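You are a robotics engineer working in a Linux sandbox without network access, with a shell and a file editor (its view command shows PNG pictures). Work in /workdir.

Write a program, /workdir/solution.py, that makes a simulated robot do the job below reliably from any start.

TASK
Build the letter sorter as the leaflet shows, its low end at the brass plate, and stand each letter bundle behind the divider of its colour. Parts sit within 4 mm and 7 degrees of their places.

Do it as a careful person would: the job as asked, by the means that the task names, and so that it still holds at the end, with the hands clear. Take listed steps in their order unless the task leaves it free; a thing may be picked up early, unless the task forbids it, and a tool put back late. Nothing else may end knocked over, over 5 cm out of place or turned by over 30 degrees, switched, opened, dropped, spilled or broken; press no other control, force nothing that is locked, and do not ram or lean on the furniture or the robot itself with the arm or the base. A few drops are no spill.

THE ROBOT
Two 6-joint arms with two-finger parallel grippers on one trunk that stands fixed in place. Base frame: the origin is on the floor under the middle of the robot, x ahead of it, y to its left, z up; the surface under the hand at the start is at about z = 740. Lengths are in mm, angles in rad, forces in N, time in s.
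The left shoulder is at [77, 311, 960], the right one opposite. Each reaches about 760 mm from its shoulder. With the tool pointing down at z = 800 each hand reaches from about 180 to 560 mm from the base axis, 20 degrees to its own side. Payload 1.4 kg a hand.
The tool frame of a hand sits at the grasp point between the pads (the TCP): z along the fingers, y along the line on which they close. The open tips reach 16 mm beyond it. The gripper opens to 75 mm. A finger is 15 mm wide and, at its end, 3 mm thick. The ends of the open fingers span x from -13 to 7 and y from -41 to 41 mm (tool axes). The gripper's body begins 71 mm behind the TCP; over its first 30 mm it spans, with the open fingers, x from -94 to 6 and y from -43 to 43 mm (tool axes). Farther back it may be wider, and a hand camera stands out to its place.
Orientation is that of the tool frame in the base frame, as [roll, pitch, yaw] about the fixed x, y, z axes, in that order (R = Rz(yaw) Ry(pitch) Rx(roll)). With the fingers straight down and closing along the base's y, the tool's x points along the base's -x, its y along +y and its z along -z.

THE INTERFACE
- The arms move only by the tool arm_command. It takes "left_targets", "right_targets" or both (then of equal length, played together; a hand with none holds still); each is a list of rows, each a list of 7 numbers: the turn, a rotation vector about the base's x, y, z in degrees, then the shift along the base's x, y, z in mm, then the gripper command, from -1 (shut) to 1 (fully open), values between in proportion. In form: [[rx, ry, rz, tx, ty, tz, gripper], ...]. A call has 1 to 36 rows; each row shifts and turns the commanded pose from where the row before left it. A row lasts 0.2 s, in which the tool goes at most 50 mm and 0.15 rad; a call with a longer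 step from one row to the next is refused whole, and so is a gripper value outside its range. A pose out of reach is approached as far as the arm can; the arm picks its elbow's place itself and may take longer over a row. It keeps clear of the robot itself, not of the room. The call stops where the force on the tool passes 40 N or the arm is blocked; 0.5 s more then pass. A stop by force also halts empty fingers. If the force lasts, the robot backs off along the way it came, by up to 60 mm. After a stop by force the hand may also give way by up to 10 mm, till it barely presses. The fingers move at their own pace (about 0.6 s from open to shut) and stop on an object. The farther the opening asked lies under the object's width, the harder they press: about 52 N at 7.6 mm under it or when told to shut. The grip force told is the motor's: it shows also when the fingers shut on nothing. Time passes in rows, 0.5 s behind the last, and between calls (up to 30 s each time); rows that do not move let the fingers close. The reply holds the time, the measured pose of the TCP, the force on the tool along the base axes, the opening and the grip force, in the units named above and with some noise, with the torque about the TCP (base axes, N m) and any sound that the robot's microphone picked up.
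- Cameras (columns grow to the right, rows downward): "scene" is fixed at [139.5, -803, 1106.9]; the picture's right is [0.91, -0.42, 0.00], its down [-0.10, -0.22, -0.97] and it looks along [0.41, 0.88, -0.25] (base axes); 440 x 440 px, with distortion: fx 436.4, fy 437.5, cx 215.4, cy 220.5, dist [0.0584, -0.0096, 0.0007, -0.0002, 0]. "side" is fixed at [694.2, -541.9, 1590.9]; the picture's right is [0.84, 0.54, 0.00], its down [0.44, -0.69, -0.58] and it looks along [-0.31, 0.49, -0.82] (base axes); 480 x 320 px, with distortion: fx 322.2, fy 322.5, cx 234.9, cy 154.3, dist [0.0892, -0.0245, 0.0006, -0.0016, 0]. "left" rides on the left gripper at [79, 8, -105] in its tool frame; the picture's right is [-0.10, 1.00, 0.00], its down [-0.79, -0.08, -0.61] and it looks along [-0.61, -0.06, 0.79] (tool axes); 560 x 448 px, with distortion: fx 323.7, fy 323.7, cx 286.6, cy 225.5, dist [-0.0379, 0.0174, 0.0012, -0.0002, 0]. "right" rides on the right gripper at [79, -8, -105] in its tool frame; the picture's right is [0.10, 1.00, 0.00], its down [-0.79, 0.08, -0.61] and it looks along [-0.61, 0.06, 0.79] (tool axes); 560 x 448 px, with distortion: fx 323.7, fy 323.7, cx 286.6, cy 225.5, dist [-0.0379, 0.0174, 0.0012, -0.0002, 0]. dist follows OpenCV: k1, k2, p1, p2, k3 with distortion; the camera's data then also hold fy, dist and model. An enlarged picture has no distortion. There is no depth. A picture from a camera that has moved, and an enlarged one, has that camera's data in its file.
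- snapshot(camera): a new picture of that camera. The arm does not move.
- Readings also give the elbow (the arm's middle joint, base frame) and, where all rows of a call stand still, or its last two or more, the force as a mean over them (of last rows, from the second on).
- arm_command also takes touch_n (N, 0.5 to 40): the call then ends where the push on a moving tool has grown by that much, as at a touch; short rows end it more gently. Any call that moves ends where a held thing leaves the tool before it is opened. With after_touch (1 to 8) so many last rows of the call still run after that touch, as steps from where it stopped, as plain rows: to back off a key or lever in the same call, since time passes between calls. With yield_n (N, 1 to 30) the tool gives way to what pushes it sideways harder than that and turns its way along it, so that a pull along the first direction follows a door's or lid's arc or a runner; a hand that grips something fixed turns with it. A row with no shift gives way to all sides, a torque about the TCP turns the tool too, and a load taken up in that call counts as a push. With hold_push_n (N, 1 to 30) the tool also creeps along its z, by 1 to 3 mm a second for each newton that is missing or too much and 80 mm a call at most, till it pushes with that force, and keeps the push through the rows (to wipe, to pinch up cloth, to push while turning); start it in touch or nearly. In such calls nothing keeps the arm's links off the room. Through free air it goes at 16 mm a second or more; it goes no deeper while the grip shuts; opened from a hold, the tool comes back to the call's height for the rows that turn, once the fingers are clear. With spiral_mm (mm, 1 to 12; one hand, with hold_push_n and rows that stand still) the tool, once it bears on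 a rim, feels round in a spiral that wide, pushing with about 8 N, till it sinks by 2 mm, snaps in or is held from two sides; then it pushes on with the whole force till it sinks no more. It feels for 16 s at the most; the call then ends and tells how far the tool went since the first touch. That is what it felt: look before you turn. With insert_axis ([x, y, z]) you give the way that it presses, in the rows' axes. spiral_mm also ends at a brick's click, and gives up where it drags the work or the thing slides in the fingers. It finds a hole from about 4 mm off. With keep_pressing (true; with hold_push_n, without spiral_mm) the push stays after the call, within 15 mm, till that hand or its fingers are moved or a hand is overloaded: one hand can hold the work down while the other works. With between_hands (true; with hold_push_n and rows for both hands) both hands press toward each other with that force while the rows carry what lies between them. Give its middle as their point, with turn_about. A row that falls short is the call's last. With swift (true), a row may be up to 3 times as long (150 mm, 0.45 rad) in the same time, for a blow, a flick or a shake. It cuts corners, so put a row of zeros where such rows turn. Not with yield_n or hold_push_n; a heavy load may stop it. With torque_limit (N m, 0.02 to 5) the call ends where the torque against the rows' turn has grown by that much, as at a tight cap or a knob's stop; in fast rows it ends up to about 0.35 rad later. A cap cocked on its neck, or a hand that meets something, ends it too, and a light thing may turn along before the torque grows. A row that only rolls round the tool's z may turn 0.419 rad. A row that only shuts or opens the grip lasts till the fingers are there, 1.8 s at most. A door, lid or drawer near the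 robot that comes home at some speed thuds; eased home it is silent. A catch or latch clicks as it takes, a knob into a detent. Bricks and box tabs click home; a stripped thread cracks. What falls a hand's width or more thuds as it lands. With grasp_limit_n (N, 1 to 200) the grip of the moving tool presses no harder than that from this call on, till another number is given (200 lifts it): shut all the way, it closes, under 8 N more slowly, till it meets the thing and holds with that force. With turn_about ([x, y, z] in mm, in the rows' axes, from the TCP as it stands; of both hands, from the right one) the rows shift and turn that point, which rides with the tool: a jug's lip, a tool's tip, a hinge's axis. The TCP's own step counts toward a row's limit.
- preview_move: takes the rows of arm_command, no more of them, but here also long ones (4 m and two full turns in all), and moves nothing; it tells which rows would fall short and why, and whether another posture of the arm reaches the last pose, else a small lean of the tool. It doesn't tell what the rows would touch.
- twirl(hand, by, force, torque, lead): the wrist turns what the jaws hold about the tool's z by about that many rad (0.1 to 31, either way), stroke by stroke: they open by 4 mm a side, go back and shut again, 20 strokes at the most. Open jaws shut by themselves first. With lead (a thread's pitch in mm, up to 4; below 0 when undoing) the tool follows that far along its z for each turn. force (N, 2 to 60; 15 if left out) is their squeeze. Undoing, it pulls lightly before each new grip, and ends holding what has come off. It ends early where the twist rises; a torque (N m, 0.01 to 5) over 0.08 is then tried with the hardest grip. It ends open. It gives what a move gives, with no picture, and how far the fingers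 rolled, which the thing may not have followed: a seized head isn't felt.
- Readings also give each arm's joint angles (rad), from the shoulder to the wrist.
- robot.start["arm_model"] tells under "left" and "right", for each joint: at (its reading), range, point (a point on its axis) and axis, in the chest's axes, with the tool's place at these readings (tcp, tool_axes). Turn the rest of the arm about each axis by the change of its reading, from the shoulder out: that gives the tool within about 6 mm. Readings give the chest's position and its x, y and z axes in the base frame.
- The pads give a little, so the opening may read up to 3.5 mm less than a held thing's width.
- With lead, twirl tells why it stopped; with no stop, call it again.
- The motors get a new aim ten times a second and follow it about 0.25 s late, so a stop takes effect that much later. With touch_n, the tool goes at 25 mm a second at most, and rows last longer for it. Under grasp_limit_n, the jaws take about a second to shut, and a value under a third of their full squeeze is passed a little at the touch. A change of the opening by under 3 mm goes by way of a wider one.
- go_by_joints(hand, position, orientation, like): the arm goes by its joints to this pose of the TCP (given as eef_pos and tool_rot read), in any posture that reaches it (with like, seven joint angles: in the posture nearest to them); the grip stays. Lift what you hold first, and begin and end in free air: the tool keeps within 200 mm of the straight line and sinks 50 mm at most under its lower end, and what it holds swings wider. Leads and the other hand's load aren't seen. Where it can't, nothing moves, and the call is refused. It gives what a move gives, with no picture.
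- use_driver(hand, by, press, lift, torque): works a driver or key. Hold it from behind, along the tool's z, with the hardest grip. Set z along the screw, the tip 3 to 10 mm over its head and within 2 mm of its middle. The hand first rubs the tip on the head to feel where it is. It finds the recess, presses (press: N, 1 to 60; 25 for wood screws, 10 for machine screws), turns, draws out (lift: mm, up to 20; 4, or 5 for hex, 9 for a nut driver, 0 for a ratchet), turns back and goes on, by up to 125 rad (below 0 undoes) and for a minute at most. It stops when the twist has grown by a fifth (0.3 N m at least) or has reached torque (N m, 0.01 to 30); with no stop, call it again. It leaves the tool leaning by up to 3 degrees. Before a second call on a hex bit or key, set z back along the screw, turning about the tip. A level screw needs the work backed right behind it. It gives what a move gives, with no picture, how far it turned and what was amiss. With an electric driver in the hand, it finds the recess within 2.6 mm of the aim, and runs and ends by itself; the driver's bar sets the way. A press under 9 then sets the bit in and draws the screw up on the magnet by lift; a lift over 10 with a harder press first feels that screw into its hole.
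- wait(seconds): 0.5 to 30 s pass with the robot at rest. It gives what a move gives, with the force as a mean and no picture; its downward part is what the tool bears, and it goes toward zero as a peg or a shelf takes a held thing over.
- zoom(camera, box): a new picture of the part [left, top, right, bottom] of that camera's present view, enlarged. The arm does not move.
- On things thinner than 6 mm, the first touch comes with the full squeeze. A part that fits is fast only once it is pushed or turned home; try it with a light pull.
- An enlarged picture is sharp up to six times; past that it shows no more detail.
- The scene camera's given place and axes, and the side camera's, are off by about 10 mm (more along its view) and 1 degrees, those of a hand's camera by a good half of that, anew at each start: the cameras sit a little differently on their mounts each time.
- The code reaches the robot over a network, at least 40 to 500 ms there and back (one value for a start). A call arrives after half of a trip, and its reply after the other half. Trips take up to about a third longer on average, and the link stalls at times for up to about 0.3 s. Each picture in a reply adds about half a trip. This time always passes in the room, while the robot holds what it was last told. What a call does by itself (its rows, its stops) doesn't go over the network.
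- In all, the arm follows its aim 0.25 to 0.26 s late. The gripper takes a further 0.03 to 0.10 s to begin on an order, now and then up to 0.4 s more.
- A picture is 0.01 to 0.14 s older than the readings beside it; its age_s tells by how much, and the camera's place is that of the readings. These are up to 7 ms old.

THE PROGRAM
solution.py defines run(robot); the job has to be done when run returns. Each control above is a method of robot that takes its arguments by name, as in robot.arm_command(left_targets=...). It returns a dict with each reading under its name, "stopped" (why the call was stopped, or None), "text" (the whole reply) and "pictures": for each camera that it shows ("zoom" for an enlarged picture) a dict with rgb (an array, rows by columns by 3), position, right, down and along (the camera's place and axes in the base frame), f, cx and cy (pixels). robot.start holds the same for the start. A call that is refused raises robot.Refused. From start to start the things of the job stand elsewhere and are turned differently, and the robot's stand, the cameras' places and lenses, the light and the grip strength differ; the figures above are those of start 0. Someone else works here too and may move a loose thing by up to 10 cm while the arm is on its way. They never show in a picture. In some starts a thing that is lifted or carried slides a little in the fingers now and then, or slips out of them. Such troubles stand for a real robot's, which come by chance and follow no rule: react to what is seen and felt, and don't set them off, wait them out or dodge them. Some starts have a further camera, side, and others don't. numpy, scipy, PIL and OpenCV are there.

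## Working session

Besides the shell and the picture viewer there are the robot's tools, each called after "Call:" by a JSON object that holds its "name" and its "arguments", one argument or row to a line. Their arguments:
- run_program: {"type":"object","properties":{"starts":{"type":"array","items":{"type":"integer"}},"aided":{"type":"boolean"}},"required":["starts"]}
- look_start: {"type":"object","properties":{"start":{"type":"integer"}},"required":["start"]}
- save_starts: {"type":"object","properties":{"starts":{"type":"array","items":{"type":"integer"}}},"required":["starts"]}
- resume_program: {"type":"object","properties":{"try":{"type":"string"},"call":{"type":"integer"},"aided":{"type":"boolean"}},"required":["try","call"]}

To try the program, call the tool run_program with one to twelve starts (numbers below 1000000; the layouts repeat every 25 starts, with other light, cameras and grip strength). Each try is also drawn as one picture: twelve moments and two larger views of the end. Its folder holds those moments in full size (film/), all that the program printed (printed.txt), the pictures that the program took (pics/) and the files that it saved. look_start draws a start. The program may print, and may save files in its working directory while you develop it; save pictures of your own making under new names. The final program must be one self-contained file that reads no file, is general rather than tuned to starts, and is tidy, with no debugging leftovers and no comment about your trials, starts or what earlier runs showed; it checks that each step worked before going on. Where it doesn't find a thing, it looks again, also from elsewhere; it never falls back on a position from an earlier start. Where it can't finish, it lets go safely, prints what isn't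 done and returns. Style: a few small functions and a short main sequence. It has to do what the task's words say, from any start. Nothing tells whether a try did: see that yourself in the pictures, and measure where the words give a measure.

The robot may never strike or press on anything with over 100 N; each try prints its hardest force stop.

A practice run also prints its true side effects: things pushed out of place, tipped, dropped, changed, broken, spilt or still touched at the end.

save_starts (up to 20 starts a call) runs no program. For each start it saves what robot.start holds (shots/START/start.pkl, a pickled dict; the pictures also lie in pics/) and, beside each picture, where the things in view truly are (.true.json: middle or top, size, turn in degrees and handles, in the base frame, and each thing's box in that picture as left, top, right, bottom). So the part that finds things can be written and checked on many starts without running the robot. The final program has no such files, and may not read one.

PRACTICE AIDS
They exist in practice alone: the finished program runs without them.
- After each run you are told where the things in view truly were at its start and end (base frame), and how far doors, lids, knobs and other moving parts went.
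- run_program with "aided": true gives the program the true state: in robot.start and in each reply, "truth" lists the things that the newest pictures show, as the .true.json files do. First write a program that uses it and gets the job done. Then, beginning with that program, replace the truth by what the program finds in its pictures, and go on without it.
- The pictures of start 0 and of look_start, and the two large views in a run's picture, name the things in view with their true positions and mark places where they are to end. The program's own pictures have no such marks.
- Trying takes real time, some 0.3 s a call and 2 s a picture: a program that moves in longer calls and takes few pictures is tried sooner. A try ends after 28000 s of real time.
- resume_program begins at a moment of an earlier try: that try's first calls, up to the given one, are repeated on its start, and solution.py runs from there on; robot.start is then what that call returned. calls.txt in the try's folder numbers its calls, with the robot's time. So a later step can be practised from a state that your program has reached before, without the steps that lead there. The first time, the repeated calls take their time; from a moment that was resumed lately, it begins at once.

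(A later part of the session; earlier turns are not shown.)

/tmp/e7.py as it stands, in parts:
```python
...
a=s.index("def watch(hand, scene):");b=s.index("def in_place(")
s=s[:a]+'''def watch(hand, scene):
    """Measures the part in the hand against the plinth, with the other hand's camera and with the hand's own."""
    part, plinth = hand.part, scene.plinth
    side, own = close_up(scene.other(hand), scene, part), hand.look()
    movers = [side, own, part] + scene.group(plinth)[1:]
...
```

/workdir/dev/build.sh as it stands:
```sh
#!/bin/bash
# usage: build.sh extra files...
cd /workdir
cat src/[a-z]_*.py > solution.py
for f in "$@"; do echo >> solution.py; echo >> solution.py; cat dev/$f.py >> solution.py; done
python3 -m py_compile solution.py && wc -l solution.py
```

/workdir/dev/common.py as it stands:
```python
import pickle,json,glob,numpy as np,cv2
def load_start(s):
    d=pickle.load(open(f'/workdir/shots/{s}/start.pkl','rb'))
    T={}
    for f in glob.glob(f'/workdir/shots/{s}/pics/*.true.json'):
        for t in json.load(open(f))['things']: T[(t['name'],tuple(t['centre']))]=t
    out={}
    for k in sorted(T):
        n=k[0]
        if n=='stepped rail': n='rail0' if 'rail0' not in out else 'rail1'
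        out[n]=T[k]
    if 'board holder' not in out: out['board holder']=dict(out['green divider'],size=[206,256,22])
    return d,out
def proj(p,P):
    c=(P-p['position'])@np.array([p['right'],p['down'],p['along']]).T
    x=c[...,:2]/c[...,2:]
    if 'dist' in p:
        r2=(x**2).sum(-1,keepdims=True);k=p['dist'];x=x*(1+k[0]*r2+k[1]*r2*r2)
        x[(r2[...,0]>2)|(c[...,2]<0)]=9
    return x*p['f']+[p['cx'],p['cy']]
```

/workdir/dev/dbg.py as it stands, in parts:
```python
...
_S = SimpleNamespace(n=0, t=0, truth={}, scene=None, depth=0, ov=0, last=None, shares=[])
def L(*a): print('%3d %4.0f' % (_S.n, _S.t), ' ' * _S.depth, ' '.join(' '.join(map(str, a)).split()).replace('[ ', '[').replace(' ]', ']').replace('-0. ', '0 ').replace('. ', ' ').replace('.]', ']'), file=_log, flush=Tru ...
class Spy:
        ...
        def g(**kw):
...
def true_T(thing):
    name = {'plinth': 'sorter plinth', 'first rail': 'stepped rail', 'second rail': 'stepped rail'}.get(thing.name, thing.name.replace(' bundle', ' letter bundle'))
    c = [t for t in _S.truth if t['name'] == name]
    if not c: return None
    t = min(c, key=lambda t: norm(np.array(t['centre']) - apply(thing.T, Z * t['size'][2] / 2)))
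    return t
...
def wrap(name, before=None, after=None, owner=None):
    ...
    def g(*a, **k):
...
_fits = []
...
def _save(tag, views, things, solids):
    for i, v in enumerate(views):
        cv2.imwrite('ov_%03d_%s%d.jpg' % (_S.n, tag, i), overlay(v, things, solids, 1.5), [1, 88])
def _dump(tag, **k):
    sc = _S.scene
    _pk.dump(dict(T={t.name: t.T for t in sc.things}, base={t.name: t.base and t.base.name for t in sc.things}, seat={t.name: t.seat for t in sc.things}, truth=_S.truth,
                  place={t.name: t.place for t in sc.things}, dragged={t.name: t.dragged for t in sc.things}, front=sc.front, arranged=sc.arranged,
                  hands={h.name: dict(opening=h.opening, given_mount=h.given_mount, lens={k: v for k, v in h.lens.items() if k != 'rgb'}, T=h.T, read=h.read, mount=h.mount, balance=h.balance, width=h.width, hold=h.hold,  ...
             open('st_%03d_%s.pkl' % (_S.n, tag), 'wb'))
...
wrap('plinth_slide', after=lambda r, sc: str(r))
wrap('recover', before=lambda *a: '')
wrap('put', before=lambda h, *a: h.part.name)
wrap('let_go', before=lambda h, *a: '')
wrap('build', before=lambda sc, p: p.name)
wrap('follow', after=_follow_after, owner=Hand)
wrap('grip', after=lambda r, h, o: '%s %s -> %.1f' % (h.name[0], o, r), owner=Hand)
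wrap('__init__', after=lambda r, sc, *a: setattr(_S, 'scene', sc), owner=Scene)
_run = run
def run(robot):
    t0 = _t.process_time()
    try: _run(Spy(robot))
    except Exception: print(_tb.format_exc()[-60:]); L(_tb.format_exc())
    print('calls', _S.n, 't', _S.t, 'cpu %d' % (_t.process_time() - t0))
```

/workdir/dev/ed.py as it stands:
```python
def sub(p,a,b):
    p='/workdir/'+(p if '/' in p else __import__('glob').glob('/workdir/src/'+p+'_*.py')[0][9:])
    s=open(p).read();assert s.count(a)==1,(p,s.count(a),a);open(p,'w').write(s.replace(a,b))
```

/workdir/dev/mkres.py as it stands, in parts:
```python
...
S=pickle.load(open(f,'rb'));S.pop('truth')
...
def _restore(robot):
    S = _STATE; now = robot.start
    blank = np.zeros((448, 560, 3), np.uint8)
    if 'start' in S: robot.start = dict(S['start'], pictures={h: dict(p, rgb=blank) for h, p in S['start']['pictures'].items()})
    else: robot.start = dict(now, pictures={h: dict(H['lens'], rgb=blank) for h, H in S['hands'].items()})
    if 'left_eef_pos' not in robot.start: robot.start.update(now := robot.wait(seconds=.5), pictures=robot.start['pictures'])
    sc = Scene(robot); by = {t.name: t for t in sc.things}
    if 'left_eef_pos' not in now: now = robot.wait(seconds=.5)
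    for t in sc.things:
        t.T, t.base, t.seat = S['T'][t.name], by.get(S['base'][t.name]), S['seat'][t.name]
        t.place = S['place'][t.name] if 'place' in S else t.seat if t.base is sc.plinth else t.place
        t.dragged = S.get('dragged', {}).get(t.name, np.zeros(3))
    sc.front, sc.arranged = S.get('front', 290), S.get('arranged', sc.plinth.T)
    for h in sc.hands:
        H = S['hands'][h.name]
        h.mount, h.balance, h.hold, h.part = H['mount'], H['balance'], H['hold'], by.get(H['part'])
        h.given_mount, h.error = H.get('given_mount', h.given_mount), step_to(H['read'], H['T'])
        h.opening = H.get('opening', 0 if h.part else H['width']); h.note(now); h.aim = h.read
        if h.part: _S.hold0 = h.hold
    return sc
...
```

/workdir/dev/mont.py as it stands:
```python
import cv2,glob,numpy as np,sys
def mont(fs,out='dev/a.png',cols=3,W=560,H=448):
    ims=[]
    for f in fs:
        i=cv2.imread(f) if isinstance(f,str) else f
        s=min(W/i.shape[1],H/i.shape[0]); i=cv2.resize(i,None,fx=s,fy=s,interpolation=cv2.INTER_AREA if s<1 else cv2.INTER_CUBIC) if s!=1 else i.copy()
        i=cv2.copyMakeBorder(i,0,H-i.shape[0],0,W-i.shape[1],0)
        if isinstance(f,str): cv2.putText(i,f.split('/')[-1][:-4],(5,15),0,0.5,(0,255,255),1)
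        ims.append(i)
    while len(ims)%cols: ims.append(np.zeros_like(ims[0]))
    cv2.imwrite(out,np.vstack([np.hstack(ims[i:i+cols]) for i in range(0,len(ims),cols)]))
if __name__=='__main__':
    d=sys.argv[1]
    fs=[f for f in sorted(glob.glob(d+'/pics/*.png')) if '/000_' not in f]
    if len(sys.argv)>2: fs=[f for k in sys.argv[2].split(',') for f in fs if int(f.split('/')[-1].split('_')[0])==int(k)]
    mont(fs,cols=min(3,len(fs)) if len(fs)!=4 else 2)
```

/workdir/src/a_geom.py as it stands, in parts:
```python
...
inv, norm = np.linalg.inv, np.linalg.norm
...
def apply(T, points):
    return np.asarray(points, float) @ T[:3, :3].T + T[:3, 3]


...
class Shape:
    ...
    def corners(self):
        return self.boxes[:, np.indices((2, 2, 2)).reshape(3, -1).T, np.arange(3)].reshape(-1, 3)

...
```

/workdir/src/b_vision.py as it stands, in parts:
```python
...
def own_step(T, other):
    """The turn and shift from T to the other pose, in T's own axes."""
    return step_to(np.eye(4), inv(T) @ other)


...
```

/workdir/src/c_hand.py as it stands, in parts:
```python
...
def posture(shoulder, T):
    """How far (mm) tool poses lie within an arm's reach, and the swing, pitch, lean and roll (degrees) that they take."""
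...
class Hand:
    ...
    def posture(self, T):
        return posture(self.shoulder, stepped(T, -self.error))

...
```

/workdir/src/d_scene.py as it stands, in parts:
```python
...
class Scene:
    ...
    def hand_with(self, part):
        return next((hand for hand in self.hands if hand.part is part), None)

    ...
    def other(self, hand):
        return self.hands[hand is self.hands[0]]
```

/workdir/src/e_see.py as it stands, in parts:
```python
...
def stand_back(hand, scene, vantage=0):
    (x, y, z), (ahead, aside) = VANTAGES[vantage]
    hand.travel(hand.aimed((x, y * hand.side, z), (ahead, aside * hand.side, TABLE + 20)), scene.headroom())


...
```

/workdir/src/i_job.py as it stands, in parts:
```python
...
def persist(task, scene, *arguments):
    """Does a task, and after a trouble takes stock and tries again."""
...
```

View /workdir/dev/a.png

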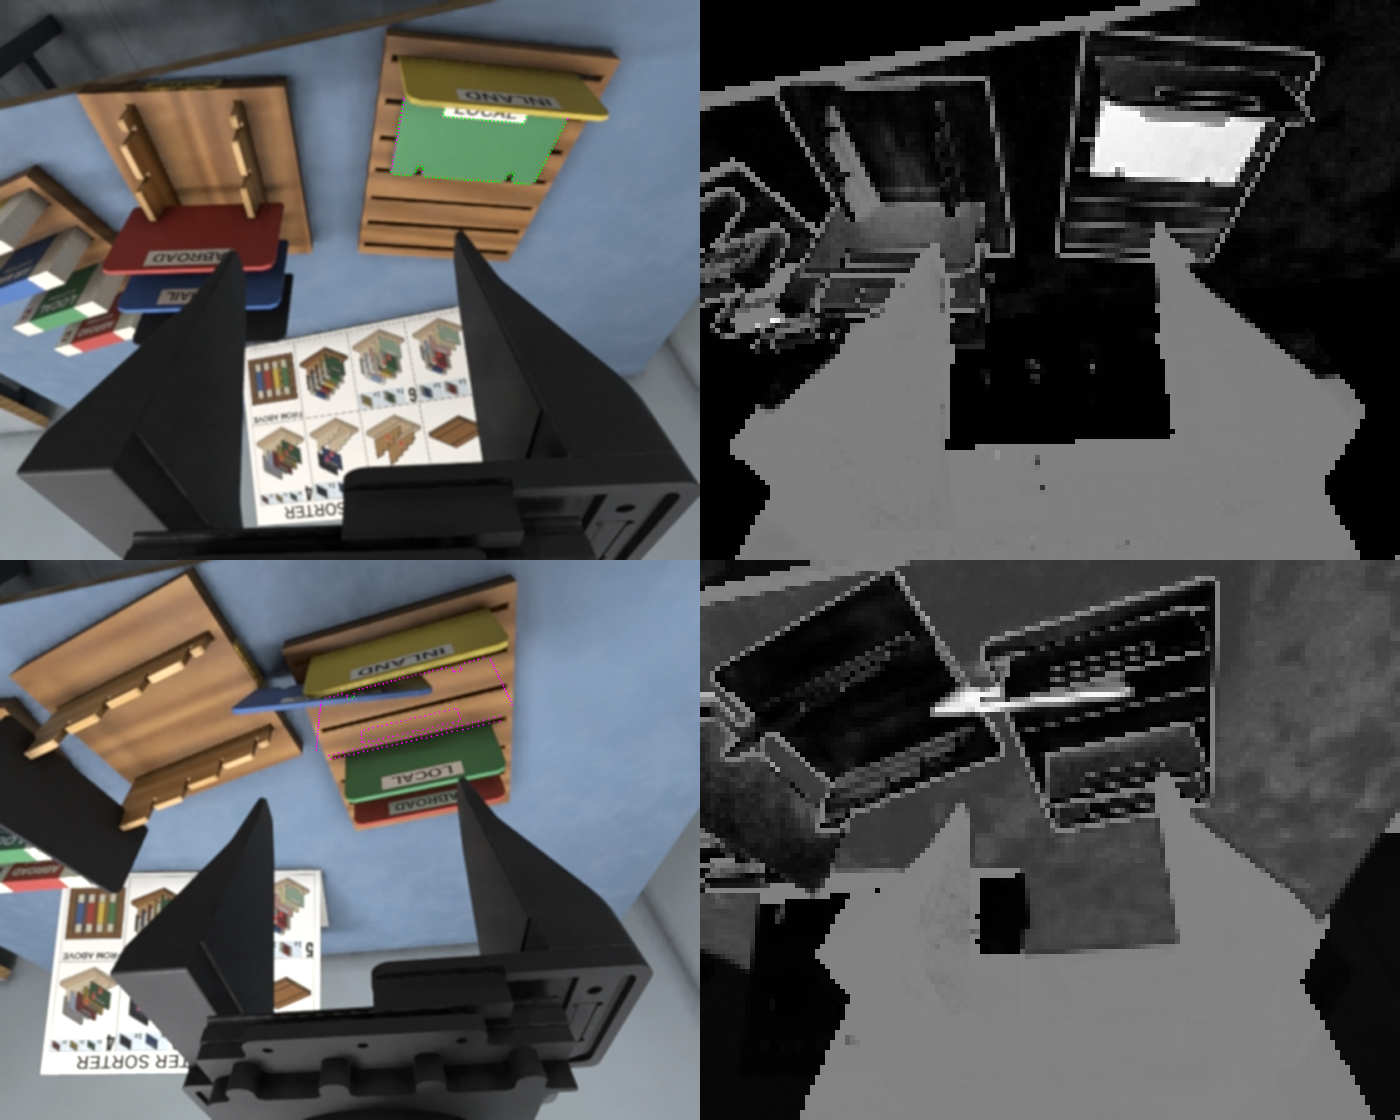

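```bash
cd /workdir; python3 - <<'E'
import sys; sys.path.insert(0,'dev')
from ed import sub
sub('dev/dbg.py',"wrap('recover', before=lambda *a: '')\n","""wrap('recover', before=lambda *a: '')
def _gd(g): return 'at %s z %s y %s' % (g[:3, 3], (10 * g[:3, 2]).round(), (10 * g[:3, 1]).round())
def _abs_err(part):
    t = true_T(part)
    return 'mid %s y %s z %s' % (apply(part.T, part.corners.mean(0)), 10 * part.T[:3, 1], 10 * part.T[:3, 2]) + (' true %s tilt %s' % (t['centre'], t['tilt']) if t else '')
wrap('make_out', after=lambda r, v, sc, p: (_save('m', [v], [p], sc.things), _dump('m', view=v.T), '%s %s %s' % (r, p.base and p.base.name, _abs_err(p)))[2])
wrap('best_fetch', after=lambda r, sc, p: '%s %s slant %.1f open %s world %s %s' % (r[0].name, _gd(r[1]), r[2][1, 2], r[3], _gd(p.T @ r[1] @ r[2]), r[0].posture(p.T @ r[1] @ r[2])))
wrap('meeting', after=lambda r, g, sc, p: '%s giver %s taker %s' % (_gd(r[1]), g.posture(r[0] @ inv(g.hold)), sc.other(g).posture(r[0] @ r[1])))
wrap('check_hold', after=lambda r, h, sc: '%s' % own_step(_S.hold0, h.hold))
for _n in ('locate', 'hand_over', 'take_loose', 'retrieve'): wrap(_n, before=lambda *a: '')
_eye0 = eye_on
def eye_on(hand, scene, thing, *a):
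    T = thing.T
    try: _eye0(hand, scene, thing, *a)
    finally:
        if not thing.base and thing not in scene.bases:
            v = _fits[-1][1][0]; _save('e', [v], [thing], scene.things + [scene.other(hand)]); _dump('e', view=v.T)
            L('eye_on %s %.2f moved %s %s' % (hand.name[0], thing.share, own_step(T, thing.T), _abs_err(thing)))
""")
sub('dev/dbg.py',"place={t.name: t.place for t in sc.things},","place={t.name: t.place for t in sc.things}, fallen={t.name: t.fallen for t in sc.things},")
sub('dev/mkres.py',"        t.dragged = ","        t.fallen = S.get('fallen', {}).get(t.name, False)\n        t.dragged = ")
E
cat > dev/s_drop.py <<'E'
def resumed(robot, scene):
    part = next(p for p in scene.parts if p.base is not scene.plinth or p.fallen)
    if not scene.hand_with(part):
        part.base, part.fallen = None, True
    for h in scene.hands:
        if not h.part: h.opening = 75
    persist(build, scene, part)
    for hand in scene.hands: stand_back(hand, scene)
E
python3 dev/mkres.py runs/020_start14 216 dev/s_drop.py; sed -n 214,219p runs/020_start14/calls.txt
```

```text
1695 solution.py
runs/020_start14/st_215_s.pkl
214 409.5 s arm_command
215 409.6 s zoom
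216 413.7 s arm_command
217 418.7 s arm_command
218 418.8 s zoom
219 421.2 s arm_command
```

Call:
{"name": "resume_program", "arguments": {
  "try": "020_start14",
  "call": 216,
  "aided": true
}}

```text
start 14: the program ran to its end; ended at 563 s after 70 calls; force stops 0; side effects: none; picture: runs/021_start14/film.png
truly, at the start (base frame, mm): sorter plinth middle [472.0, 1.0, 752.0], turned -98.0 degrees; stepped rail middle [584.0, 239.0, 797.0], turned -105.0 degrees; stepped rail middle [620.0, 230.0, 797.0], turned -105.0 degrees; green divider middle [512.0, 258.0, 794.0], turned -105.0 degrees; yellow divider middle [405.0, 287.0, 794.0], turned -105.0 degrees; red divider middle [548.0, 249.0, 794.0], turned -105.0 degrees; blue divider middle [441.0, 277.0, 794.0], turned -105.0 degrees; black divider middle [477.0, 268.0, 794.0], turned -105.0 degrees; green letter bundle middle [503.0, -246.0, 793.0], turned -79.0 degrees; yellow letter bundle middle [389.0, -268.0, 793.0], turned -79.0 degrees; red letter bundle middle [559.0, -234.0, 793.0], turned -79.0 degrees; blue letter bundle middle [446.0, -257.0, 793.0], turned -79.0 degrees; board holder middle [512.0, 258.0, 751.0], turned -105.0 degrees; letter holder middle [474.0, -251.0, 753.0], turned -79.0 degrees
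truly, at the end (base frame, mm): sorter plinth middle [403.0, -4.0, 752.0], turned -99.0 degrees; stepped rail middle [396.0, -53.0, 799.0], turned -9.0 degrees; stepped rail middle [411.0, 46.0, 799.0], turned -9.0 degrees; green divider middle [324.0, 9.0, 812.0], turned -99.0 degrees; yellow divider middle [332.0, 289.0, 794.0], turned -106.0 degrees; red divider middle [403.0, -4.0, 840.0], turned 81.0 degrees; blue divider middle [443.0, -10.0, 854.0], turned -99.0 degrees; black divider middle [482.0, -15.0, 868.0], turned -99.0 degrees; green letter bundle middle [503.0, -246.0, 793.0], turned -79.0 degrees; yellow letter bundle middle [389.0, -268.0, 793.0], turned -79.0 degrees; red letter bundle middle [559.0, -234.0, 793.0], turned -79.0 degrees; blue letter bundle middle [446.0, -257.0, 793.0], turned -79.0 degrees; board holder middle [441.0, 266.0, 751.0], turned -106.0 degrees; letter holder middle [474.0, -251.0, 753.0], turned -79.0 degrees
Trying again: the green divider is not seen in the hand.
calls 286 t 562.8 cpu 41
```

```bash
cd /workdir; cut -c1-210 runs/021_start14/log.txt; python3 dev/mkres.py runs/020_start18 123 dev/s_drop.py
```

```text
216    0  build green divider
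217  416   follow r 6 -> [245 -272 1000.2] lag [0.5 0.1 0.4 0.6 0.7 1] F [0 0 1]
218  416   sight r plinth 0.84 (7 8 8 5 9 8) e [1.4 2.2 1.7 0.8 -5.5 -0.3] err [-7.3 -7.3] 1.3
218  416   put green divider
219  421    follow l 16 -> [312.4 3.3 1009.2] lag [0 0 0.2 -0.2 -0.6 -0.6] F [1 -1 1]
220  421    sight r plinth 0.85 (7 8 9 5 9 9) e [1.5 2.2 1.7 0.8 -5.5 0.1] err [-7.2 -6.4] 1.4
221  421    !! watch the green divider is not seen in the hand
221  421    !! put the green divider is not seen in the hand
221  421   !! build the green divider is not seen in the hand
221  421  recover
221  421  build green divider
221  421   retrieve
221  421    locate
222  428     follow r 17 -> [351 -329.5 1061.6] lag [-0.4 0.6 -0.3 0 -1.3 -1.6] F [0 0 -1]
223  431     follow l 11 -> [270.6 40.1 996.7] lag [-0.4 -0.1 0 0.8 0 0.8] F [1 -2 1]
224  431     sight l board 0.74 (7 0) e [2.1 -0.6 -1.3 2.6 -2.9 -1.2] err [-3.5 -4.1] 1.4
225  431     sight l plinth 0.87 (8 8 7 5 8 9) e [2.7 -0.3 -1.3 2 -1.9 -2] err [-1.6 -1] 1.5
225  431     make_out False None mid [313.5 3.7 791.5] y [9.9 -1.3 0.8] z [-0.7 0.8 9.9] true [404.0, 277.0, 764.0] tilt 90
226  440     follow l 14 -> [342.3 325.7 1063.5] lag [0.1 0.3 -0.3 0 -0.3 0.2] F [-2 0 -1]
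227  443     follow r 12 -> [263.5 -98.7 1012.6] lag [0.6 0 0.3 -0.3 0.8 1.2] F [-1 -1 0]
228  443     sight r board 0.67 (6 7) e [-1.9 2 1.7 1.2 -10.3 -10.2] err [-5.5 -2.8] 1.1
229  443     sight r plinth 0.81 (7 8 8 5 8 9) e [-2 2.7 1.7 0.1 -10.4 -2.4] err [-4.3 2.1] 1.0
229  443     make_out True None mid [395.9 278.3 766.8] y [-0.2 -0.2 -10] z [-9.6 2.7 0.1] true [404.0, 277.0, 764.0] tilt 90
229  443    best_fetch left at [66.8 -9.5 2] z [0 10 0] y [10 0 0] slant 0.0 open 30.4 world at [456.3 331.1 774.4] z [0 0 -10] y [3 10 -0] (83.68699531575362, array([4.3, 1.5, -3.5, -18.4]))
230  459    follow r 12 -> [349.8 -331 1059.4] lag [0 0.5 -0.2 0.6 -0.5 1] F [-1 1 0]
230  459    take_loose
231  462     follow l 12 -> [476.3 406.6 962.7] lag [0.3 -0.1 -0.2 0.3 2.6 -0.2] F [-2 0 0]
232  462     eye_on l 0.56 moved [0.1 -0.3 -3.2 10.8 9.6 -15.9] mid [413.9 284 756.8] y [0 0.4 -10] z [-9.7 2.6 0.1] true [404.0, 277.0, 764.0] tilt 90
233  465     follow l 8 -> [474 335.1 962.6] lag [0.1 0.2 0.4 -0.9 -1.5 -0.2] F [-2 1 -1]
233  465     take left green divider x 66 lean -90
234  465      eye_on l 0.74 moved [0.3 0 0.2 -3.4 -1.8 0.8] mid [412.3 280.9 758.7] y [-0.1 0.4 -10] z [-9.7 2.6 0.2] true [404.0, 277.0, 764.0] tilt 90
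235  470      follow l 10 -> [472.6 334.5 792.4] lag [-0.5 -0.1 -0.4 0.2 -1.8 -1.5] F [-1 0 -0]
236  470      eye_on l 0.82 moved [-1.2 -0.3 -0.4 -5.2 -0.5 4.4] mid [406.6 276.7 758.1] y [0.1 0.4 -10] z [-9.7 2.6 -0] true [404.0, 277.0, 764.0] tilt 90
237  471      follow l 2 -> [466.1 329.5 789.9] lag [-0.4 -0.3 -0.2 0.7 -2.2 0.2] F [-2 -1 -0]
238  471      eye_on l 0.82 moved [-0.5 0.1 -0.2 -1.7 -0.3 -0.6] mid [406.8 275.1 757.9] y [0.2 0.4 -10] z [-9.7 2.6 -0.1] true [404.0, 277.0, 764.0] tilt 90
239  472      follow l 2 -> [467.3 327.9 792.5] lag [-0.4 -0.1 -0.1 0 -2.9 -0.1] F [-1 -1 -0]
240  472      eye_on l 0.83 moved [-0.1 0.1 0.1 -0.5 -0.2 -0.2] mid [406.9 274.6 758.1] y [0.2 0.4 -10] z [-9.7 2.6 -0.1] true [404.0, 277.0, 764.0] tilt 90
241  474      follow l 2 -> [468.4 326.9 792.9] lag [-0.3 0.1 0 -1.2 -3.1 -1.1] F [0 -1 -1]
242  474      eye_on l 0.83 moved [0 0 0 0.4 -0.2 0.3] mid [406.7 275.1 758.3] y [0.2 0.4 -10] z [-9.7 2.6 -0.1] true [404.0, 277.0, 764.0] tilt 90
243  475      follow l 2 -> [466.2 326.8 792.9] lag [-0.4 0.1 -0.1 -0.4 -3.1 -1.6] F [0 0 0]
244  475      eye_on l 0.84 moved [0 0 0 0.3 0 -0.3] mid [407.1 275.2 758.3] y [0.2 0.4 -10] z [-9.7 2.6 -0.1] true [404.0, 277.0, 764.0] tilt 90
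245  477      follow l 2 -> [467 327 774.4] lag [-0.4 0 -0.4 -0.6 -1.9 -5.1] F [-1 1 8]
246  478      grip l 0 -> 25.1
246  478     take width 25.1 off [0.1 0 -0.2 -0.6 -0.8 -3.5]
247  485    follow l 10 -> [467.3 325.9 965.6] lag [-0.4 -0.3 -0.3 -1.7 -0.8 0.9] F [0 0 -1]
248  485    eye_on l 0.83 moved [0.4 0.5 0.4 0.2 1.5 1.1] mid [407.3 274.1 945.5] y [0.6 0.3 -10] z [-9.6 2.6 -0.5] true [404.0, 276.0, 950.0] tilt 93
248  485    check_hold [0.4 0.5 0.3 -0.2 4.9 1.5]
248  485    hand_over
249  487     follow r 3 -> [351.1 -330 1061.8] lag [-0.1 0.1 -0.1 0 -0.3 -0.9] F [-1 0 -2]
249  487     meeting at [-66 0 60] z [6 0 -8] y [0 10 0] giver (86.23040428363305, array([-8.2, -12.2, -43.4, 40.5])) taker (98.89051725339513, array([73.9, -55 , -15.5, 104]))
250  492     follow l 15 -> [241.8 137.9 1006.2] lag [-0.9 -0.4 0.4 -1 -3.3 -0.7] F [1 0 0]
251  492     eye_on l 0.83 moved [-0.2 0 -0.2 -0.3 -0.2 0.1] mid [229 68.2 1048] y [0.4 -6.6 -7.5] z [-9.1 -3.3 2.5] true [227.0, 72.0, 1046.0] tilt 76
251  492     check_hold [0.1 0.5 0 -0.3 5 1.4]
251  492     take_loose
253  502      follow r 24 -> [198.6 3.3 1211.5] lag [0.1 0 0.4 -1.8 0.2 -1.1] F [2 1 1]
254  502      eye_on r 0.82 moved [0.4 -1.3 -2.3 5.6 -13.2 20] mid [208.4 73.7 1060.2] y [0.2 -6.4 -7.7] z [-9 -3.4 2.6] true [226.0, 72.0, 1046.0] tilt 76
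255  505      follow r 5 -> [191.3 -34.3 1148.9] lag [0.1 0 -0.2 1.5 0.3 -0.7] F [0 1 1]
255  505      take right green divider x -66 lean 40
256  505       eye_on r 0.77 moved [0.1 0.1 0.3 -8.8 1.2 -0.8] mid [212.9 67.2 1064.2] y [0.2 -6.4 -7.7] z [-9 -3.4 2.6] true [226.0, 72.0, 1045.0] tilt 76
257  506       follow r 2 -> [205.2 -26.4 1142.1] lag [-0.2 -0.2 -0.1 -0.4 -0.9 -0.3] F [0 -1 -1]
258  506       eye_on r 0.74 moved [0 0.5 0.3 -5 -0.1 -0.3] mid [215.1 64.2 1066.9] y [0.2 -6.4 -7.7] z [-9.1 -3.3 2.6] true [226.0, 72.0, 1045.0] tilt 76
259  507       follow r 2 -> [206.1 -30.5 1145.5] lag [-0.4 -0.3 -0.1 -0.2 -0.4 -0.9] F [-1 0 0]
260  507       eye_on r 0.74 moved [0 0.1 0 -2.4 -0.1 0.4] mid [215.7 62.5 1068.4] y [0.2 -6.4 -7.7] z [-9.1 -3.3 2.6] true [226.0, 72.0, 1045.0] tilt 76
261  510       follow r 4 -> [233.1 11.7 1109.8] lag [-0.1 -0.1 0.1 -1 -0.3 0.3] F [0 0 0]
262  511       grip r 0 -> 3.2
262  511      take width 3.2 off [-0.4 0 -0.1 2 1.6 2.3]
262  511     let_go
263  513      grip l 30.1 -> 30.0
264  515      follow l 4 -> [237.2 184.4 1059.8] lag [0.3 -0.2 -0.6 1.7 1.1 0.4] F [0 0 1]
265  518     follow l 10 -> [341.9 323.5 1065.8] lag [1 0.3 -0.3 1.5 3.2 -1.6] F [-2 1 -2]
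266  519    follow r 1 -> [233.9 12 1109.3] lag [0 -0.1 0.3 -1.8 -0.6 0.8] F [0 0 -0]
267  519    eye_on r 0.63 moved [-0.3 1.1 0.9 -1.4 -0.3 -0] mid [217 61.3 1066.8] y [0.3 -6.6 -7.5] z [-9.2 -3.2 2.4] true [228.0, 71.0, 1045.0] tilt 76
267  519    check_hold [-0.3 1 0.8 -1.8 0.1 1.3]
267  519   plinth_slide None
268  527   follow l 11 -> [192.5 157.2 1014] lag [-0.3 0 0.4 -0.4 -0.9 0.3] F [0 0 -0]
269  527   sight l plinth 0.73 (7 7 5 8 6 6) e [3 -1 -1.3 2.6 -1.7 -4.1] err [0 -2.6] 0.8
269  527   put green divider
270  532    follow r 16 -> [314.6 -60.7 1002.1] lag [0 0.4 0.5 -1.6 -0.1 0.5] F [-1 0 0]
271  532    sight l plinth 0.79 (8 8 6 7 5 8) e [2.9 -1 -1.3 2.6 -1.7 -3.9] err [0.1 -3] 0.7
272  532    watch 0.75 0.83 off [-1 0.4 -1.3 6.1 -7.3 167.2] hold [-0.4 1.8 0.1 3.5 -0.5 -4] err [0.9 1.6 0.2] yaw -0.3 tilt 1
273  538    follow r 7 -> [311.9 -67.6 892.6] lag [0.3 -0.6 -0.1 1.3 0.8 -0.5] F [1 1 0]
274  538    sight l plinth 0.78 (8 7 7 5 8 7) e [2.9 -1 -1.3 2.6 -1.7 -3.9] err [0.2 -3.3] 0.7
275  538    watch 0.87 0.85 off [0.4 0.1 -0.2 -0.5 3 66.1] hold [-0.4 1.9 0 5.8 -0.3 -4.1] err [0.4 0.4 0.1] yaw -0.2 tilt 1
276  543    follow r 3 -> [312.9 -70.3 872] lag [0.1 -0.4 0.3 1.7 1.5 -0.4] F [-1 0 -0]
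277  543    sight l plinth 0.82 (8 7 6 5 8 8) e [2.9 -1 -1.3 2.6 -1.7 -4.1] err [0.2 -3.5] 0.7
278  543    watch 0.87 0.87 off [-0.1 -0.2 -0.3 -0.2 0.4 45] hold [-0.5 1.8 0.1 5.7 -0.3 -4.2] err [-0.3 0.5 -0] yaw -0.3 tilt 0
279  548    follow r 3 -> [313.1 -67.9 826.4] lag [-0.1 -0.5 0 1.5 -0.3 -2.5] F [-3 -5 11]
280  548    sight l plinth 0.74 (7 8 8 5 6 6) e [2.9 -1 -1.3 2.6 -1.7 -3.6] err [0.3 -3.5] 0.8
281  548    watch 0.87 0.83 off [0.4 -0.3 0.1 1 -0.1 0.2] hold [-0.2 1.7 0.2 5.2 0.1 -4.4] err [-0.3 0.5 0.1] yaw -0.9 tilt 0
281  548    let_go
282  552     grip r 16.0 -> 16.2
283  554     follow r 4 -> [316.4 -68.8 896] lag [-0.1 -0.6 0.1 0 -0.2 0.9] F [0 1 -0]
284  554   sight l plinth 0.81 (7 7 7 4 7 7 9) e [2.9 -1 -1.3 2.6 -1.7 -4] err [0.1 -3.8] 0.7
285  558  follow l 8 -> [264.9 169.9 1046] lag [-0.1 0.3 0.2 -0.9 -1 1] F [0 -1 -1]
286  563  follow r 18 -> [271 -170.9 1045.2] lag [-0.6 0 -0.1 1.5 -1.9 -0.3] F [-2 0 -2]
1695 solution.py
runs/020_start18/st_122_s.pkl
```

Call:
{"name": "resume_program", "arguments": {
  "try": "020_start18",
  "call": 123,
  "aided": true
}}

```text
start 18: the program ran to its end; ended at 462 s after 106 calls; force stops 0; side effects: ls divider3 is still touched; picture: runs/022_start18/film.png
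truly, at the start (base frame, mm): sorter plinth middle [462.0, -52.0, 752.0], turned -167.0 degrees; stepped rail middle [501.0, 220.0, 797.0], turned -84.0 degrees; stepped rail middle [538.0, 223.0, 797.0], turned -84.0 degrees; green divider middle [427.0, 213.0, 794.0], turned -84.0 degrees; yellow divider middle [317.0, 202.0, 794.0], turned -84.0 degrees; red divider middle [464.0, 216.0, 794.0], turned -84.0 degrees; blue divider middle [354.0, 205.0, 794.0], turned -84.0 degrees; black divider middle [390.0, 209.0, 794.0], turned -84.0 degrees; green letter bundle middle [453.0, -284.0, 793.0], turned -93.0 degrees; yellow letter bundle middle [338.0, -278.0, 793.0], turned -93.0 degrees; red letter bundle middle [511.0, -287.0, 793.0], turned -93.0 degrees; blue letter bundle middle [396.0, -281.0, 793.0], turned -93.0 degrees; letter holder middle [425.0, -282.0, 753.0], turned -93.0 degrees; board holder middle [427.0, 213.0, 751.0], turned -84.0 degrees; sorter leaflet middle [729.0, -175.0, 873.0], turned -99.0 degrees
truly, at the end (base frame, mm): sorter plinth middle [354.0, -39.0, 752.0], turned -166.0 degrees; stepped rail middle [253.0, -63.0, 767.0], turned -81.0 degrees; stepped rail middle [356.0, -38.0, 767.0], turned -77.0 degrees; green divider middle [427.0, 213.0, 794.0], turned -84.0 degrees; yellow divider middle [314.0, 201.0, 794.0], turned -84.0 degrees; red divider middle [464.0, 216.0, 794.0], turned -84.0 degrees; blue divider middle [393.0, -48.0, 1067.0], turned 65.0 degrees; black divider middle [358.0, -123.0, 816.0], turned 12.0 degrees; green letter bundle middle [453.0, -284.0, 793.0], turned -93.0 degrees; yellow letter bundle middle [338.0, -278.0, 793.0], turned -93.0 degrees; red letter bundle middle [511.0, -287.0,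 793.0], turned -93.0 degrees; blue letter bundle middle [396.0, -281.0, 793.0], turned -93.0 degrees; board holder middle [427.0, 213.0, 751.0], turned -84.0 degrees
Trying again: the plinth is not where it was.
Trying again: the right arm has come to the end of its reach.
Trying again: the blue divider is not where it should be.
Trying again: the blue divider is not where it should be.
Trying again: the blue divider is not where it should be.
Trying again: the blue divider is not where it should be.
Trying again: the blue divider is not where it should be.
Trying again: the blue divider is not where it should be.
Trying again: the blue divider is not where it should be.
Trying again: the blue divider is not where it should be.
 again')
<run_path>.Trouble: one step fails again and again

calls 229 t 462.0 cpu 36
```

```bash
cd /workdir; cut -c1-230 runs/022_start18/log.txt | head -90
```

```text
123    0  build blue divider
124  258   follow r 3 -> [246.1 -294.3 1005.7] lag [-0.2 0.1 -0.2 -0.7 -0.1 0.3] F [1 0 0]
125  258   lost 0.24 err [6.5 -9] -1.5
125  258   !! sight the plinth is not where it was
125  258   !! build the plinth is not where it was
125  258  recover
126  264   follow l 22 -> [272.8 175.4 1088.3] lag [-0.2 0.1 0 -1.2 -0.3 -0.1] F [1 -1 1]
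127  266   TEXT right hand out of reach, approached as far as the arm can: row 5 (row 5: joint 4 at its end (1 is at the shoulder); short by 11.0 mm and 0.0 rad) [[0.54, -0.2, 0.0, 1.57, 1.4, 1.66, 0.43], [-0.47, -0.48, 0.0, 1.91,
128  267   follow r 1 -> [248.3 -294.2 1058.7] lag [0 0 0.6 -1.5 -0.7 10.7] F [0 0 0]
128  267   !! follow the right arm has come to the end of its reach
128  267   !! recover the right arm has come to the end of its reach
128  267  recover
128  267  build blue divider
128  267   retrieve
128  267    locate
129  271     follow r 17 -> [342.5 -331.1 1065.8] lag [-0.1 -0.2 -0.1 -2.2 -0.8 11] F [0 1 -1]
130  274     follow l 9 -> [326.2 171 976.1] lag [0 0 -0.5 0.9 -1.9 -1.4] F [-1 1 -0]
131  274     lost 0.49 err [6.5 -9] -1.5
131  274     !! sight the plinth is not where it was
132  274     sight l board 0.75 (5 9 9 6) e [-0.7 0.9 1.6 5.8 4.3 0.6] err [10.6 -0.5] -0.9
132  274     make_out True None mid [344 185.9 794] y [9 0.7 4.2] z [-4.1 -0.8 9.1] true [331.0, 190.0, 805.0] tilt 24
132  274    best_fetch left at [68 0 90] z [3 0 -9] y [0 10 0] slant 0.0 open 22 world at [332.6 114.7 830.7] z [4 -3 -9] y [9 1 4] (30.668528327550575, array([-44.4, -29.5, 6.5, -48.4]))
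133  288    follow r 3 -> [342 -330.9 1066.1] lag [0.2 0.1 0 0.3 -0.4 0.1] F [0 0 -1]
133  288    take_loose
134  291     follow l 10 -> [363.4 146.4 973.1] lag [-0.3 -0.3 0.3 -1 0.6 1.1] F [-1 1 -2]
135  291     eye_on l 0.89 moved [-0.1 -1.8 0.9 -0.4 4.9 12.3] mid [343.3 187.1 807.3] y [9 0.9 4.2] z [-4.1 -0.5 9.1] true [331.0, 190.0, 805.0] tilt 24
136  293     follow l 7 -> [297.4 139.7 974.4] lag [-0.1 0.2 0.2 0.2 1.7 -0.5] F [1 0 -0]
136  293     take left blue divider x 68 lean 19
137  293      eye_on l 0.71 moved [0.6 0.5 0.2 -0.2 1.2 2.9] mid [342.8 186.9 810.2] y [9 0.9 4.3] z [-4.2 -0.6 9] true [331.0, 190.0, 805.0] tilt 24
138  296      follow l 5 -> [297.5 141.8 918.5] lag [0 0.2 -0.5 -0.7 -0.5 -0.3] F [0 0 1]
139  296      eye_on l 0.60 moved [-0.7 -0.6 0.5 -0.2 -1.3 10.1] mid [337.8 186.9 819.1] y [9 1 4.2] z [-4.1 -0.5 9.1] true [331.0, 190.0, 805.0] tilt 24
140  298      follow l 3 -> [291.7 142.1 928.1] lag [0.1 0.4 -0.2 -0.1 -0.5 -0] F [1 1 -0]
141  298      eye_on l 0.66 moved [-0.1 -0.4 0 0 -0.1 1.5] mid [337.1 187.1 820.4] y [9 1 4.1] z [-4.1 -0.4 9.1] true [331.0, 190.0, 805.0] tilt 24
142  300      follow l 4 -> [317.3 125.6 877.1] lag [0.1 0.1 -0.2 0.1 -1.6 -0.2] F [1 0 1]
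143  300      eye_on l 0.70 moved [-3.1 0.3 -0.1 0 -5.9 -4.1] mid [335.8 186.8 815.1] y [9.3 1 3.6] z [-3.6 -0.4 9.3] true [331.0, 190.0, 805.0] tilt 24
144  302      follow l 2 -> [319.3 124.5 871.3] lag [0.1 -0.1 -0.3 -0.9 -2.1 0.8] F [0 0 0]
145  302      eye_on l 0.64 moved [-2 0.7 -0.3 0 -3 2.6] mid [333.6 186 817] y [9.4 1 3.3] z [-3.3 -0.5 9.4] true [331.0, 190.0, 805.0] tilt 24
146  303      follow l 2 -> [316.6 123.4 873.6] lag [0.1 0.1 -0.1 0.4 -2.6 1.3] F [0 0 0]
147  303      eye_on l 0.59 moved [-0.8 0.4 -0.2 0 -1.3 2.2] mid [332.4 185.5 818.9] y [9.4 0.9 3.2] z [-3.1 -0.6 9.5] true [331.0, 190.0, 805.0] tilt 24
148  305      follow l 1 -> [326.8 115.1 859.4] lag [0.1 0.3 -0.2 -1 -1.2 0.4] F [-1 0 0]
149  306      grip l 0 -> 3.0
149  306     take width 3.0 off [-0.7 0 0.1 -1.1 3.9 -0.6]
150  312    follow l 9 -> [325.6 114.7 1028.9] lag [0.2 0 -0.2 0.2 -0.8 0] F [0 1 -1]
151  312    eye_on l 0.75 moved [0.3 6.6 -0.3 -0.4 0.3 -4.7] mid [334.1 180.6 983.7] y [9.4 0.9 3.2] z [-3 -1.7 9.4] true [325.0, 190.0, 973.0] tilt 17
151  312    check_hold [0.4 6.6 -0.4 -1.9 0.3 -5.3]
151  312    hand_over
152  314     follow r 3 -> [342.7 -332 1066.4] lag [0.2 0.1 0 -0.4 0.7 -0.2] F [-1 0 -1]
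152  314     meeting at [-44 0 60] z [5 0 -9] y [0 10 0] giver (113.39165773888547, array([-44.2, -40 , 41.2, 109.2])) taker (103.80037441088643, array([59.5, -46.6, -35.4, 41.6]))
153  323     follow l 29 -> [383.2 108 1118.2] lag [-0.5 -0.8 0.2 0 -2.6 1.3] F [0 0 -1]
154  323     eye_on l 0.68 moved [-0.1 -0.2 0.3 0.2 -0.5 -6.1] mid [405.5 34.9 1079.3] y [-6.2 2.2 -7.5] z [-6.9 2.9 6.6] true [399.0, 30.0, 1075.0] tilt 49
154  323     check_hold [0.5 6.3 -0.1 -1.9 -0.4 -11.4]
154  323     take_loose
155  328      follow r 16 -> [349.3 -41.3 1209.2] lag [-0.1 -0.2 0.5 2.1 0.6 -0.5] F [0 0 -0]
156  328      eye_on r 0.90 moved [1.1 -8.4 -2 0.1 3.8 7.4] mid [396.4 31.4 1081.8] y [-6.3 2.6 -7.4] z [-7.3 1.5 6.7] true [398.0, 30.0, 1075.0] tilt 49
157  330      follow r 6 -> [318.7 -29.5 1147] lag [-4.7 2.7 1.4 -6.1 -5.8 -16.1] F [3 1 5]
157  330      take right blue divider x -44 lean 30
158  330       eye_on r 0.16 moved [-1.2 -0.3 2.9 -1 9.3 7] mid [384.5 33.9 1078.8] y [-6.2 2.1 -7.5] z [-7.4 1.5 6.5] true [384.0, 38.0, 1056.0] tilt 46
158  330       !! take the blue divider is not where it should be
159  332      follow r 2 -> [282.4 -48.6 1151.9] lag [4.7 -2.5 -1.6 5.5 5.3 16.5] F [0 0 0]
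159  332      !! take_loose the blue divider is not where it should be
159  332     !! hand_over the blue divider is not where it should be
159  332    !! retrieve the blue divider is not where it should be
159  332   !! build the blue divider is not where it should be
159  332  recover
159  332  build blue divider
159  332   retrieve
160  333    follow l 1 -> [381.3 107.4 1115] lag [-0.5 -0.6 0.6 1.9 0.6 3.2] F [0 0 -0]
161  333    eye_on l 0.82 moved [-4.3 -2.1 0.2 -0.1 -6.4 -2.6] mid [405.9 31.5 1075.9] y [-5.8 2.1 -7.9] z [-7.4 2.8 6.2] true [394.0, 28.0, 1070.0] tilt 48
161  333    check_hold [-3.8 4.2 0.2 -1.9 -7.5 -14]
161  333    hand_over
162  338     follow r 18 -> [341.6 -333.1 1066.8] lag [-2.3 -2 -4.5 5.7 7.1 15.8] F [0 1 0]
162  338     meeting at [-22 0 60] z [5 0 -9] y [0 10 0] giver (107.69177834118838, array([-38.8, -52.3, 40.7, 95.9])) taker (107.90151715910793, array([59.9, -60.2, -40.5, 50.4]))
163  342     follow l 5 -> [404.7 131.3 1135] lag [0.5 0.2 -0.2 0.2 -0.2 1.1] F [0 0 0]
164  342     eye_on l 0.81 moved [-0.3 0.6 0 0 -0.1 -3.4] mid [438.9 55.7 1098.3] y [-4.4 2.2 -8.7] z [-8.3 2.8 4.8] true [424.0, 51.0, 1093.0] tilt 58
164  342     check_hold [-3.9 4.6 0.2 -2 -8 -17.5]
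164  342     take_loose
165  347      follow r 18 -> [364.3 -1.2 1212.4] lag [-0.2 -0.4 0.3 0.6 -0.2 -0.1] F [0 -1 1]
166  347      eye_on r 0.93 moved [5.4 -5.5 -2.8 -5.8 9.7 14.8] mid [421 51.3 1099.8] y [-5 2.9 -8.2] z [-8.2 1.6 5.5] true [424.0, 52.0, 1093.0] tilt 58
167  349      follow r 6 -> [341.3 11.7 1154.2] lag [-4.5 2.8 1.2 -6.3 -4.2 -17.2] F [2 0 7]
167  349      take right blue divider x -22 lean 30
168  349       eye_on r 0.34 moved [-1.4 -1.4 4.7 -3.5 8.4 -1.5] mid [416.1 49.4 1090.5] y [-5 2.1 -8.4] z [-8.4 1.5 5.3] true [409.0, 63.0, 1066.0] tilt 53
168  349       !! take the blue divider is not where it should be
169  351      follow r 2 -> [304.9 -6.4 1158.9] lag [3.7 -1.4 -0.2 2.2 4.9 11.4] F [1 -1 2]
169  351      !! take_loose the blue divider is not where it should be
169  351     !! hand_over the blue divider is not where it should be
169  351    !! retrieve the blue divider is not where it should be
169  351   !! build the blue divider is not where it should be
169  351  recover
169  351  build blue divider
169  351   retrieve
```

View /workdir/runs/022_start18/film.png

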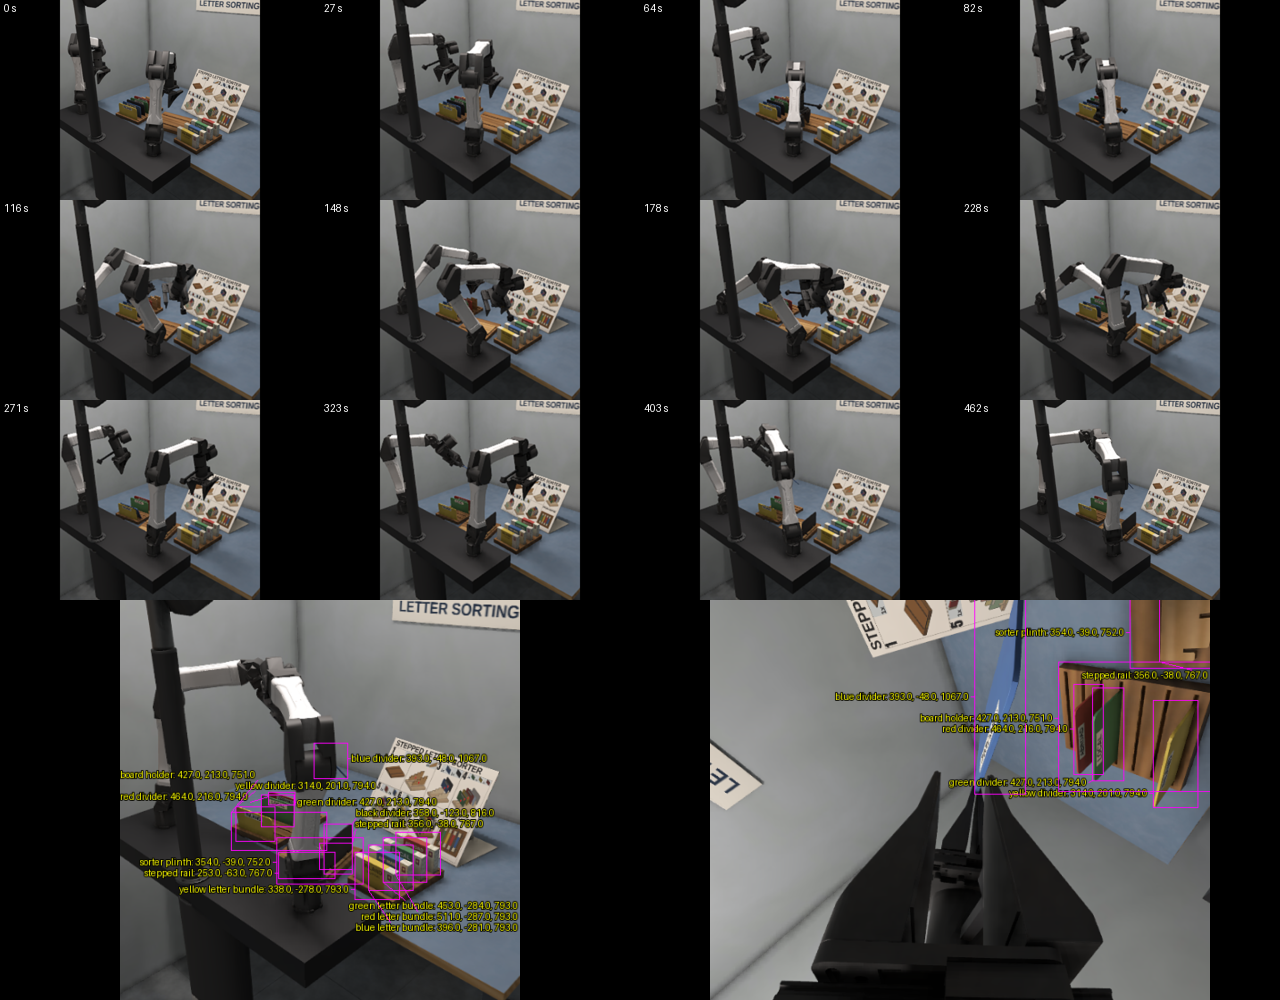

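```bash
cd /workdir; ls runs/022_start18 | grep ov_ | head -20 | tr '\n' ' '; python3 - <<'E'
import sys,glob;sys.path.insert(0,'dev')
from mont import mont
d='runs/022_start18/'
mont([glob.glob(d+'ov_%d_*'%n)[0] for n in (125,131,156,158)]+[glob.glob(d+'ov_%d_*'%n)[-1] for n in (132,145)],'dev/a.png',cols=3)
E
tail -30 runs/022_start18/log.txt | cut -c1-200; grep -n "follow.*F \[" runs/022_start18/log.txt | awk -F'F ' '{print $2}' | tr -d '[]' | awk '{m=$1*$1+$2*$2+$3*$3; if(m>60) print NR, $0}'
```

```text
ov_125_x0.jpg ov_131_x0.jpg ov_132_m0.jpg ov_132_s0.jpg ov_135_e0.jpg ov_137_e0.jpg ov_139_e0.jpg ov_141_e0.jpg ov_143_e0.jpg ov_145_e0.jpg ov_147_e0.jpg ov_151_e0.jpg ov_154_e0.jpg ov_156_e0.jpg ov_158_e0.jpg ov_161_e0.jpg ov_164_e0.jpg ov_166_e0.jpg ov_168_e0.jpg ov_171_e0.jpg 219  444      follow r 2 -> [267.2 -76.6 1169.8] lag [0.6 -1.2 -1.1 3.2 -3.1 5.1] F [1 -2 0]
219  444      !! take_loose the blue divider is not where it should be
219  444     !! hand_over the blue divider is not where it should be
219  444    !! retrieve the blue divider is not where it should be
219  444   !! build the blue divider is not where it should be
219  444  recover
219  444  build blue divider
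219  444   retrieve
220  445    follow l 1 -> [391.1 36.6 1126.1] lag [-2.9 -1.4 1.3 6 -5.9 6.4] F [-1 2 -2]
221  445    eye_on l 0.72 moved [-0.1 0.5 0.2 0 0.1 -0.1] mid [381.3 -33.5 1068.4] y [-5.6 5.7 -6] z [-5.4 3 7.8] true [365.0, -33.0, 1067.0] tilt 34
221  445    check_hold [-3.9 -2 0.6 4 -8.1 -18.8]
221  445    hand_over
222  449     follow r 16 -> [338 -327.9 1061.4] lag [-2.7 0.1 -1.6 7 -6.5 9.8] F [2 -1 1]
222  449     meeting at [-22 0 60] z [5 0 -9] y [0 10 0] giver (63.26279471253295, array([-48 , -31.7, 35.8, 105.3])) taker (147.24093755467908, array([49.9, -51.1, -25.3, 40.1]))
223  453     follow l 6 -> [403 25.4 1126.4] lag [-0.2 0 0.1 0.7 -1.2 0.2] F [0 0 0]
224  453     eye_on l 0.79 moved [0 -1.5 -0.1 0 0.3 0.5] mid [417 -52.4 1080] y [-6.2 3.2 -7.2] z [-6.9 2.2 6.9] true [404.0, -51.0, 1077.0] tilt 42
224  453     check_hold [-3.9 -3.6 0.6 4.4 -8 -18.4]
224  453     take_loose
225  457      follow r 15 -> [371.3 -120.9 1201.1] lag [0.1 -0.3 0.3 -1.2 -1.5 -0.2] F [0 1 2]
226  457      eye_on r 0.81 moved [5.2 0.8 -2.5 -3.9 9.8 12.4] mid [403.7 -51 1084.1] y [-6.6 3.7 -6.5] z [-6.3 2 7.5] true [404.0, -52.0, 1077.0] tilt 42
227  460      follow r 6 -> [333.4 -93.1 1152.8] lag [-1 2.7 1.7 -6.8 3.2 -11.6] F [4 -2 5]
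227  460      take right blue divider x -22 lean 30
228  460       eye_on r 0.13 moved [-2.6 1 -2.7 0.7 4.5 10.7] mid [393.4 -45.1 1088] y [-6.1 4.1 -6.8] z [-6.5 2.3 7.2] true [392.0, -33.0, 1059.0] tilt 39
228  460       !! take the blue divider is not where it should be
229  462      follow r 2 -> [298.5 -103.7 1169.6] lag [1.1 -1.5 -1 4.9 -0.7 7.2] F [1 -2 -1]
229  462      !! take_loose the blue divider is not where it should be
229  462     !! hand_over the blue divider is not where it should be
229  462    !! retrieve the blue divider is not where it should be
229  462   !! build the blue divider is not where it should be
229  462  Traceback (most recent call last): File "solution.py", line 1656, in run try: _run(Spy(robot)) ~~~~^^^^^^^^^^^^ File "solution.py", line 1695, in _run resumed(robot, _restore(robot)) ~~~~~~~
43 3 -2 7
55 4 -3 6
```

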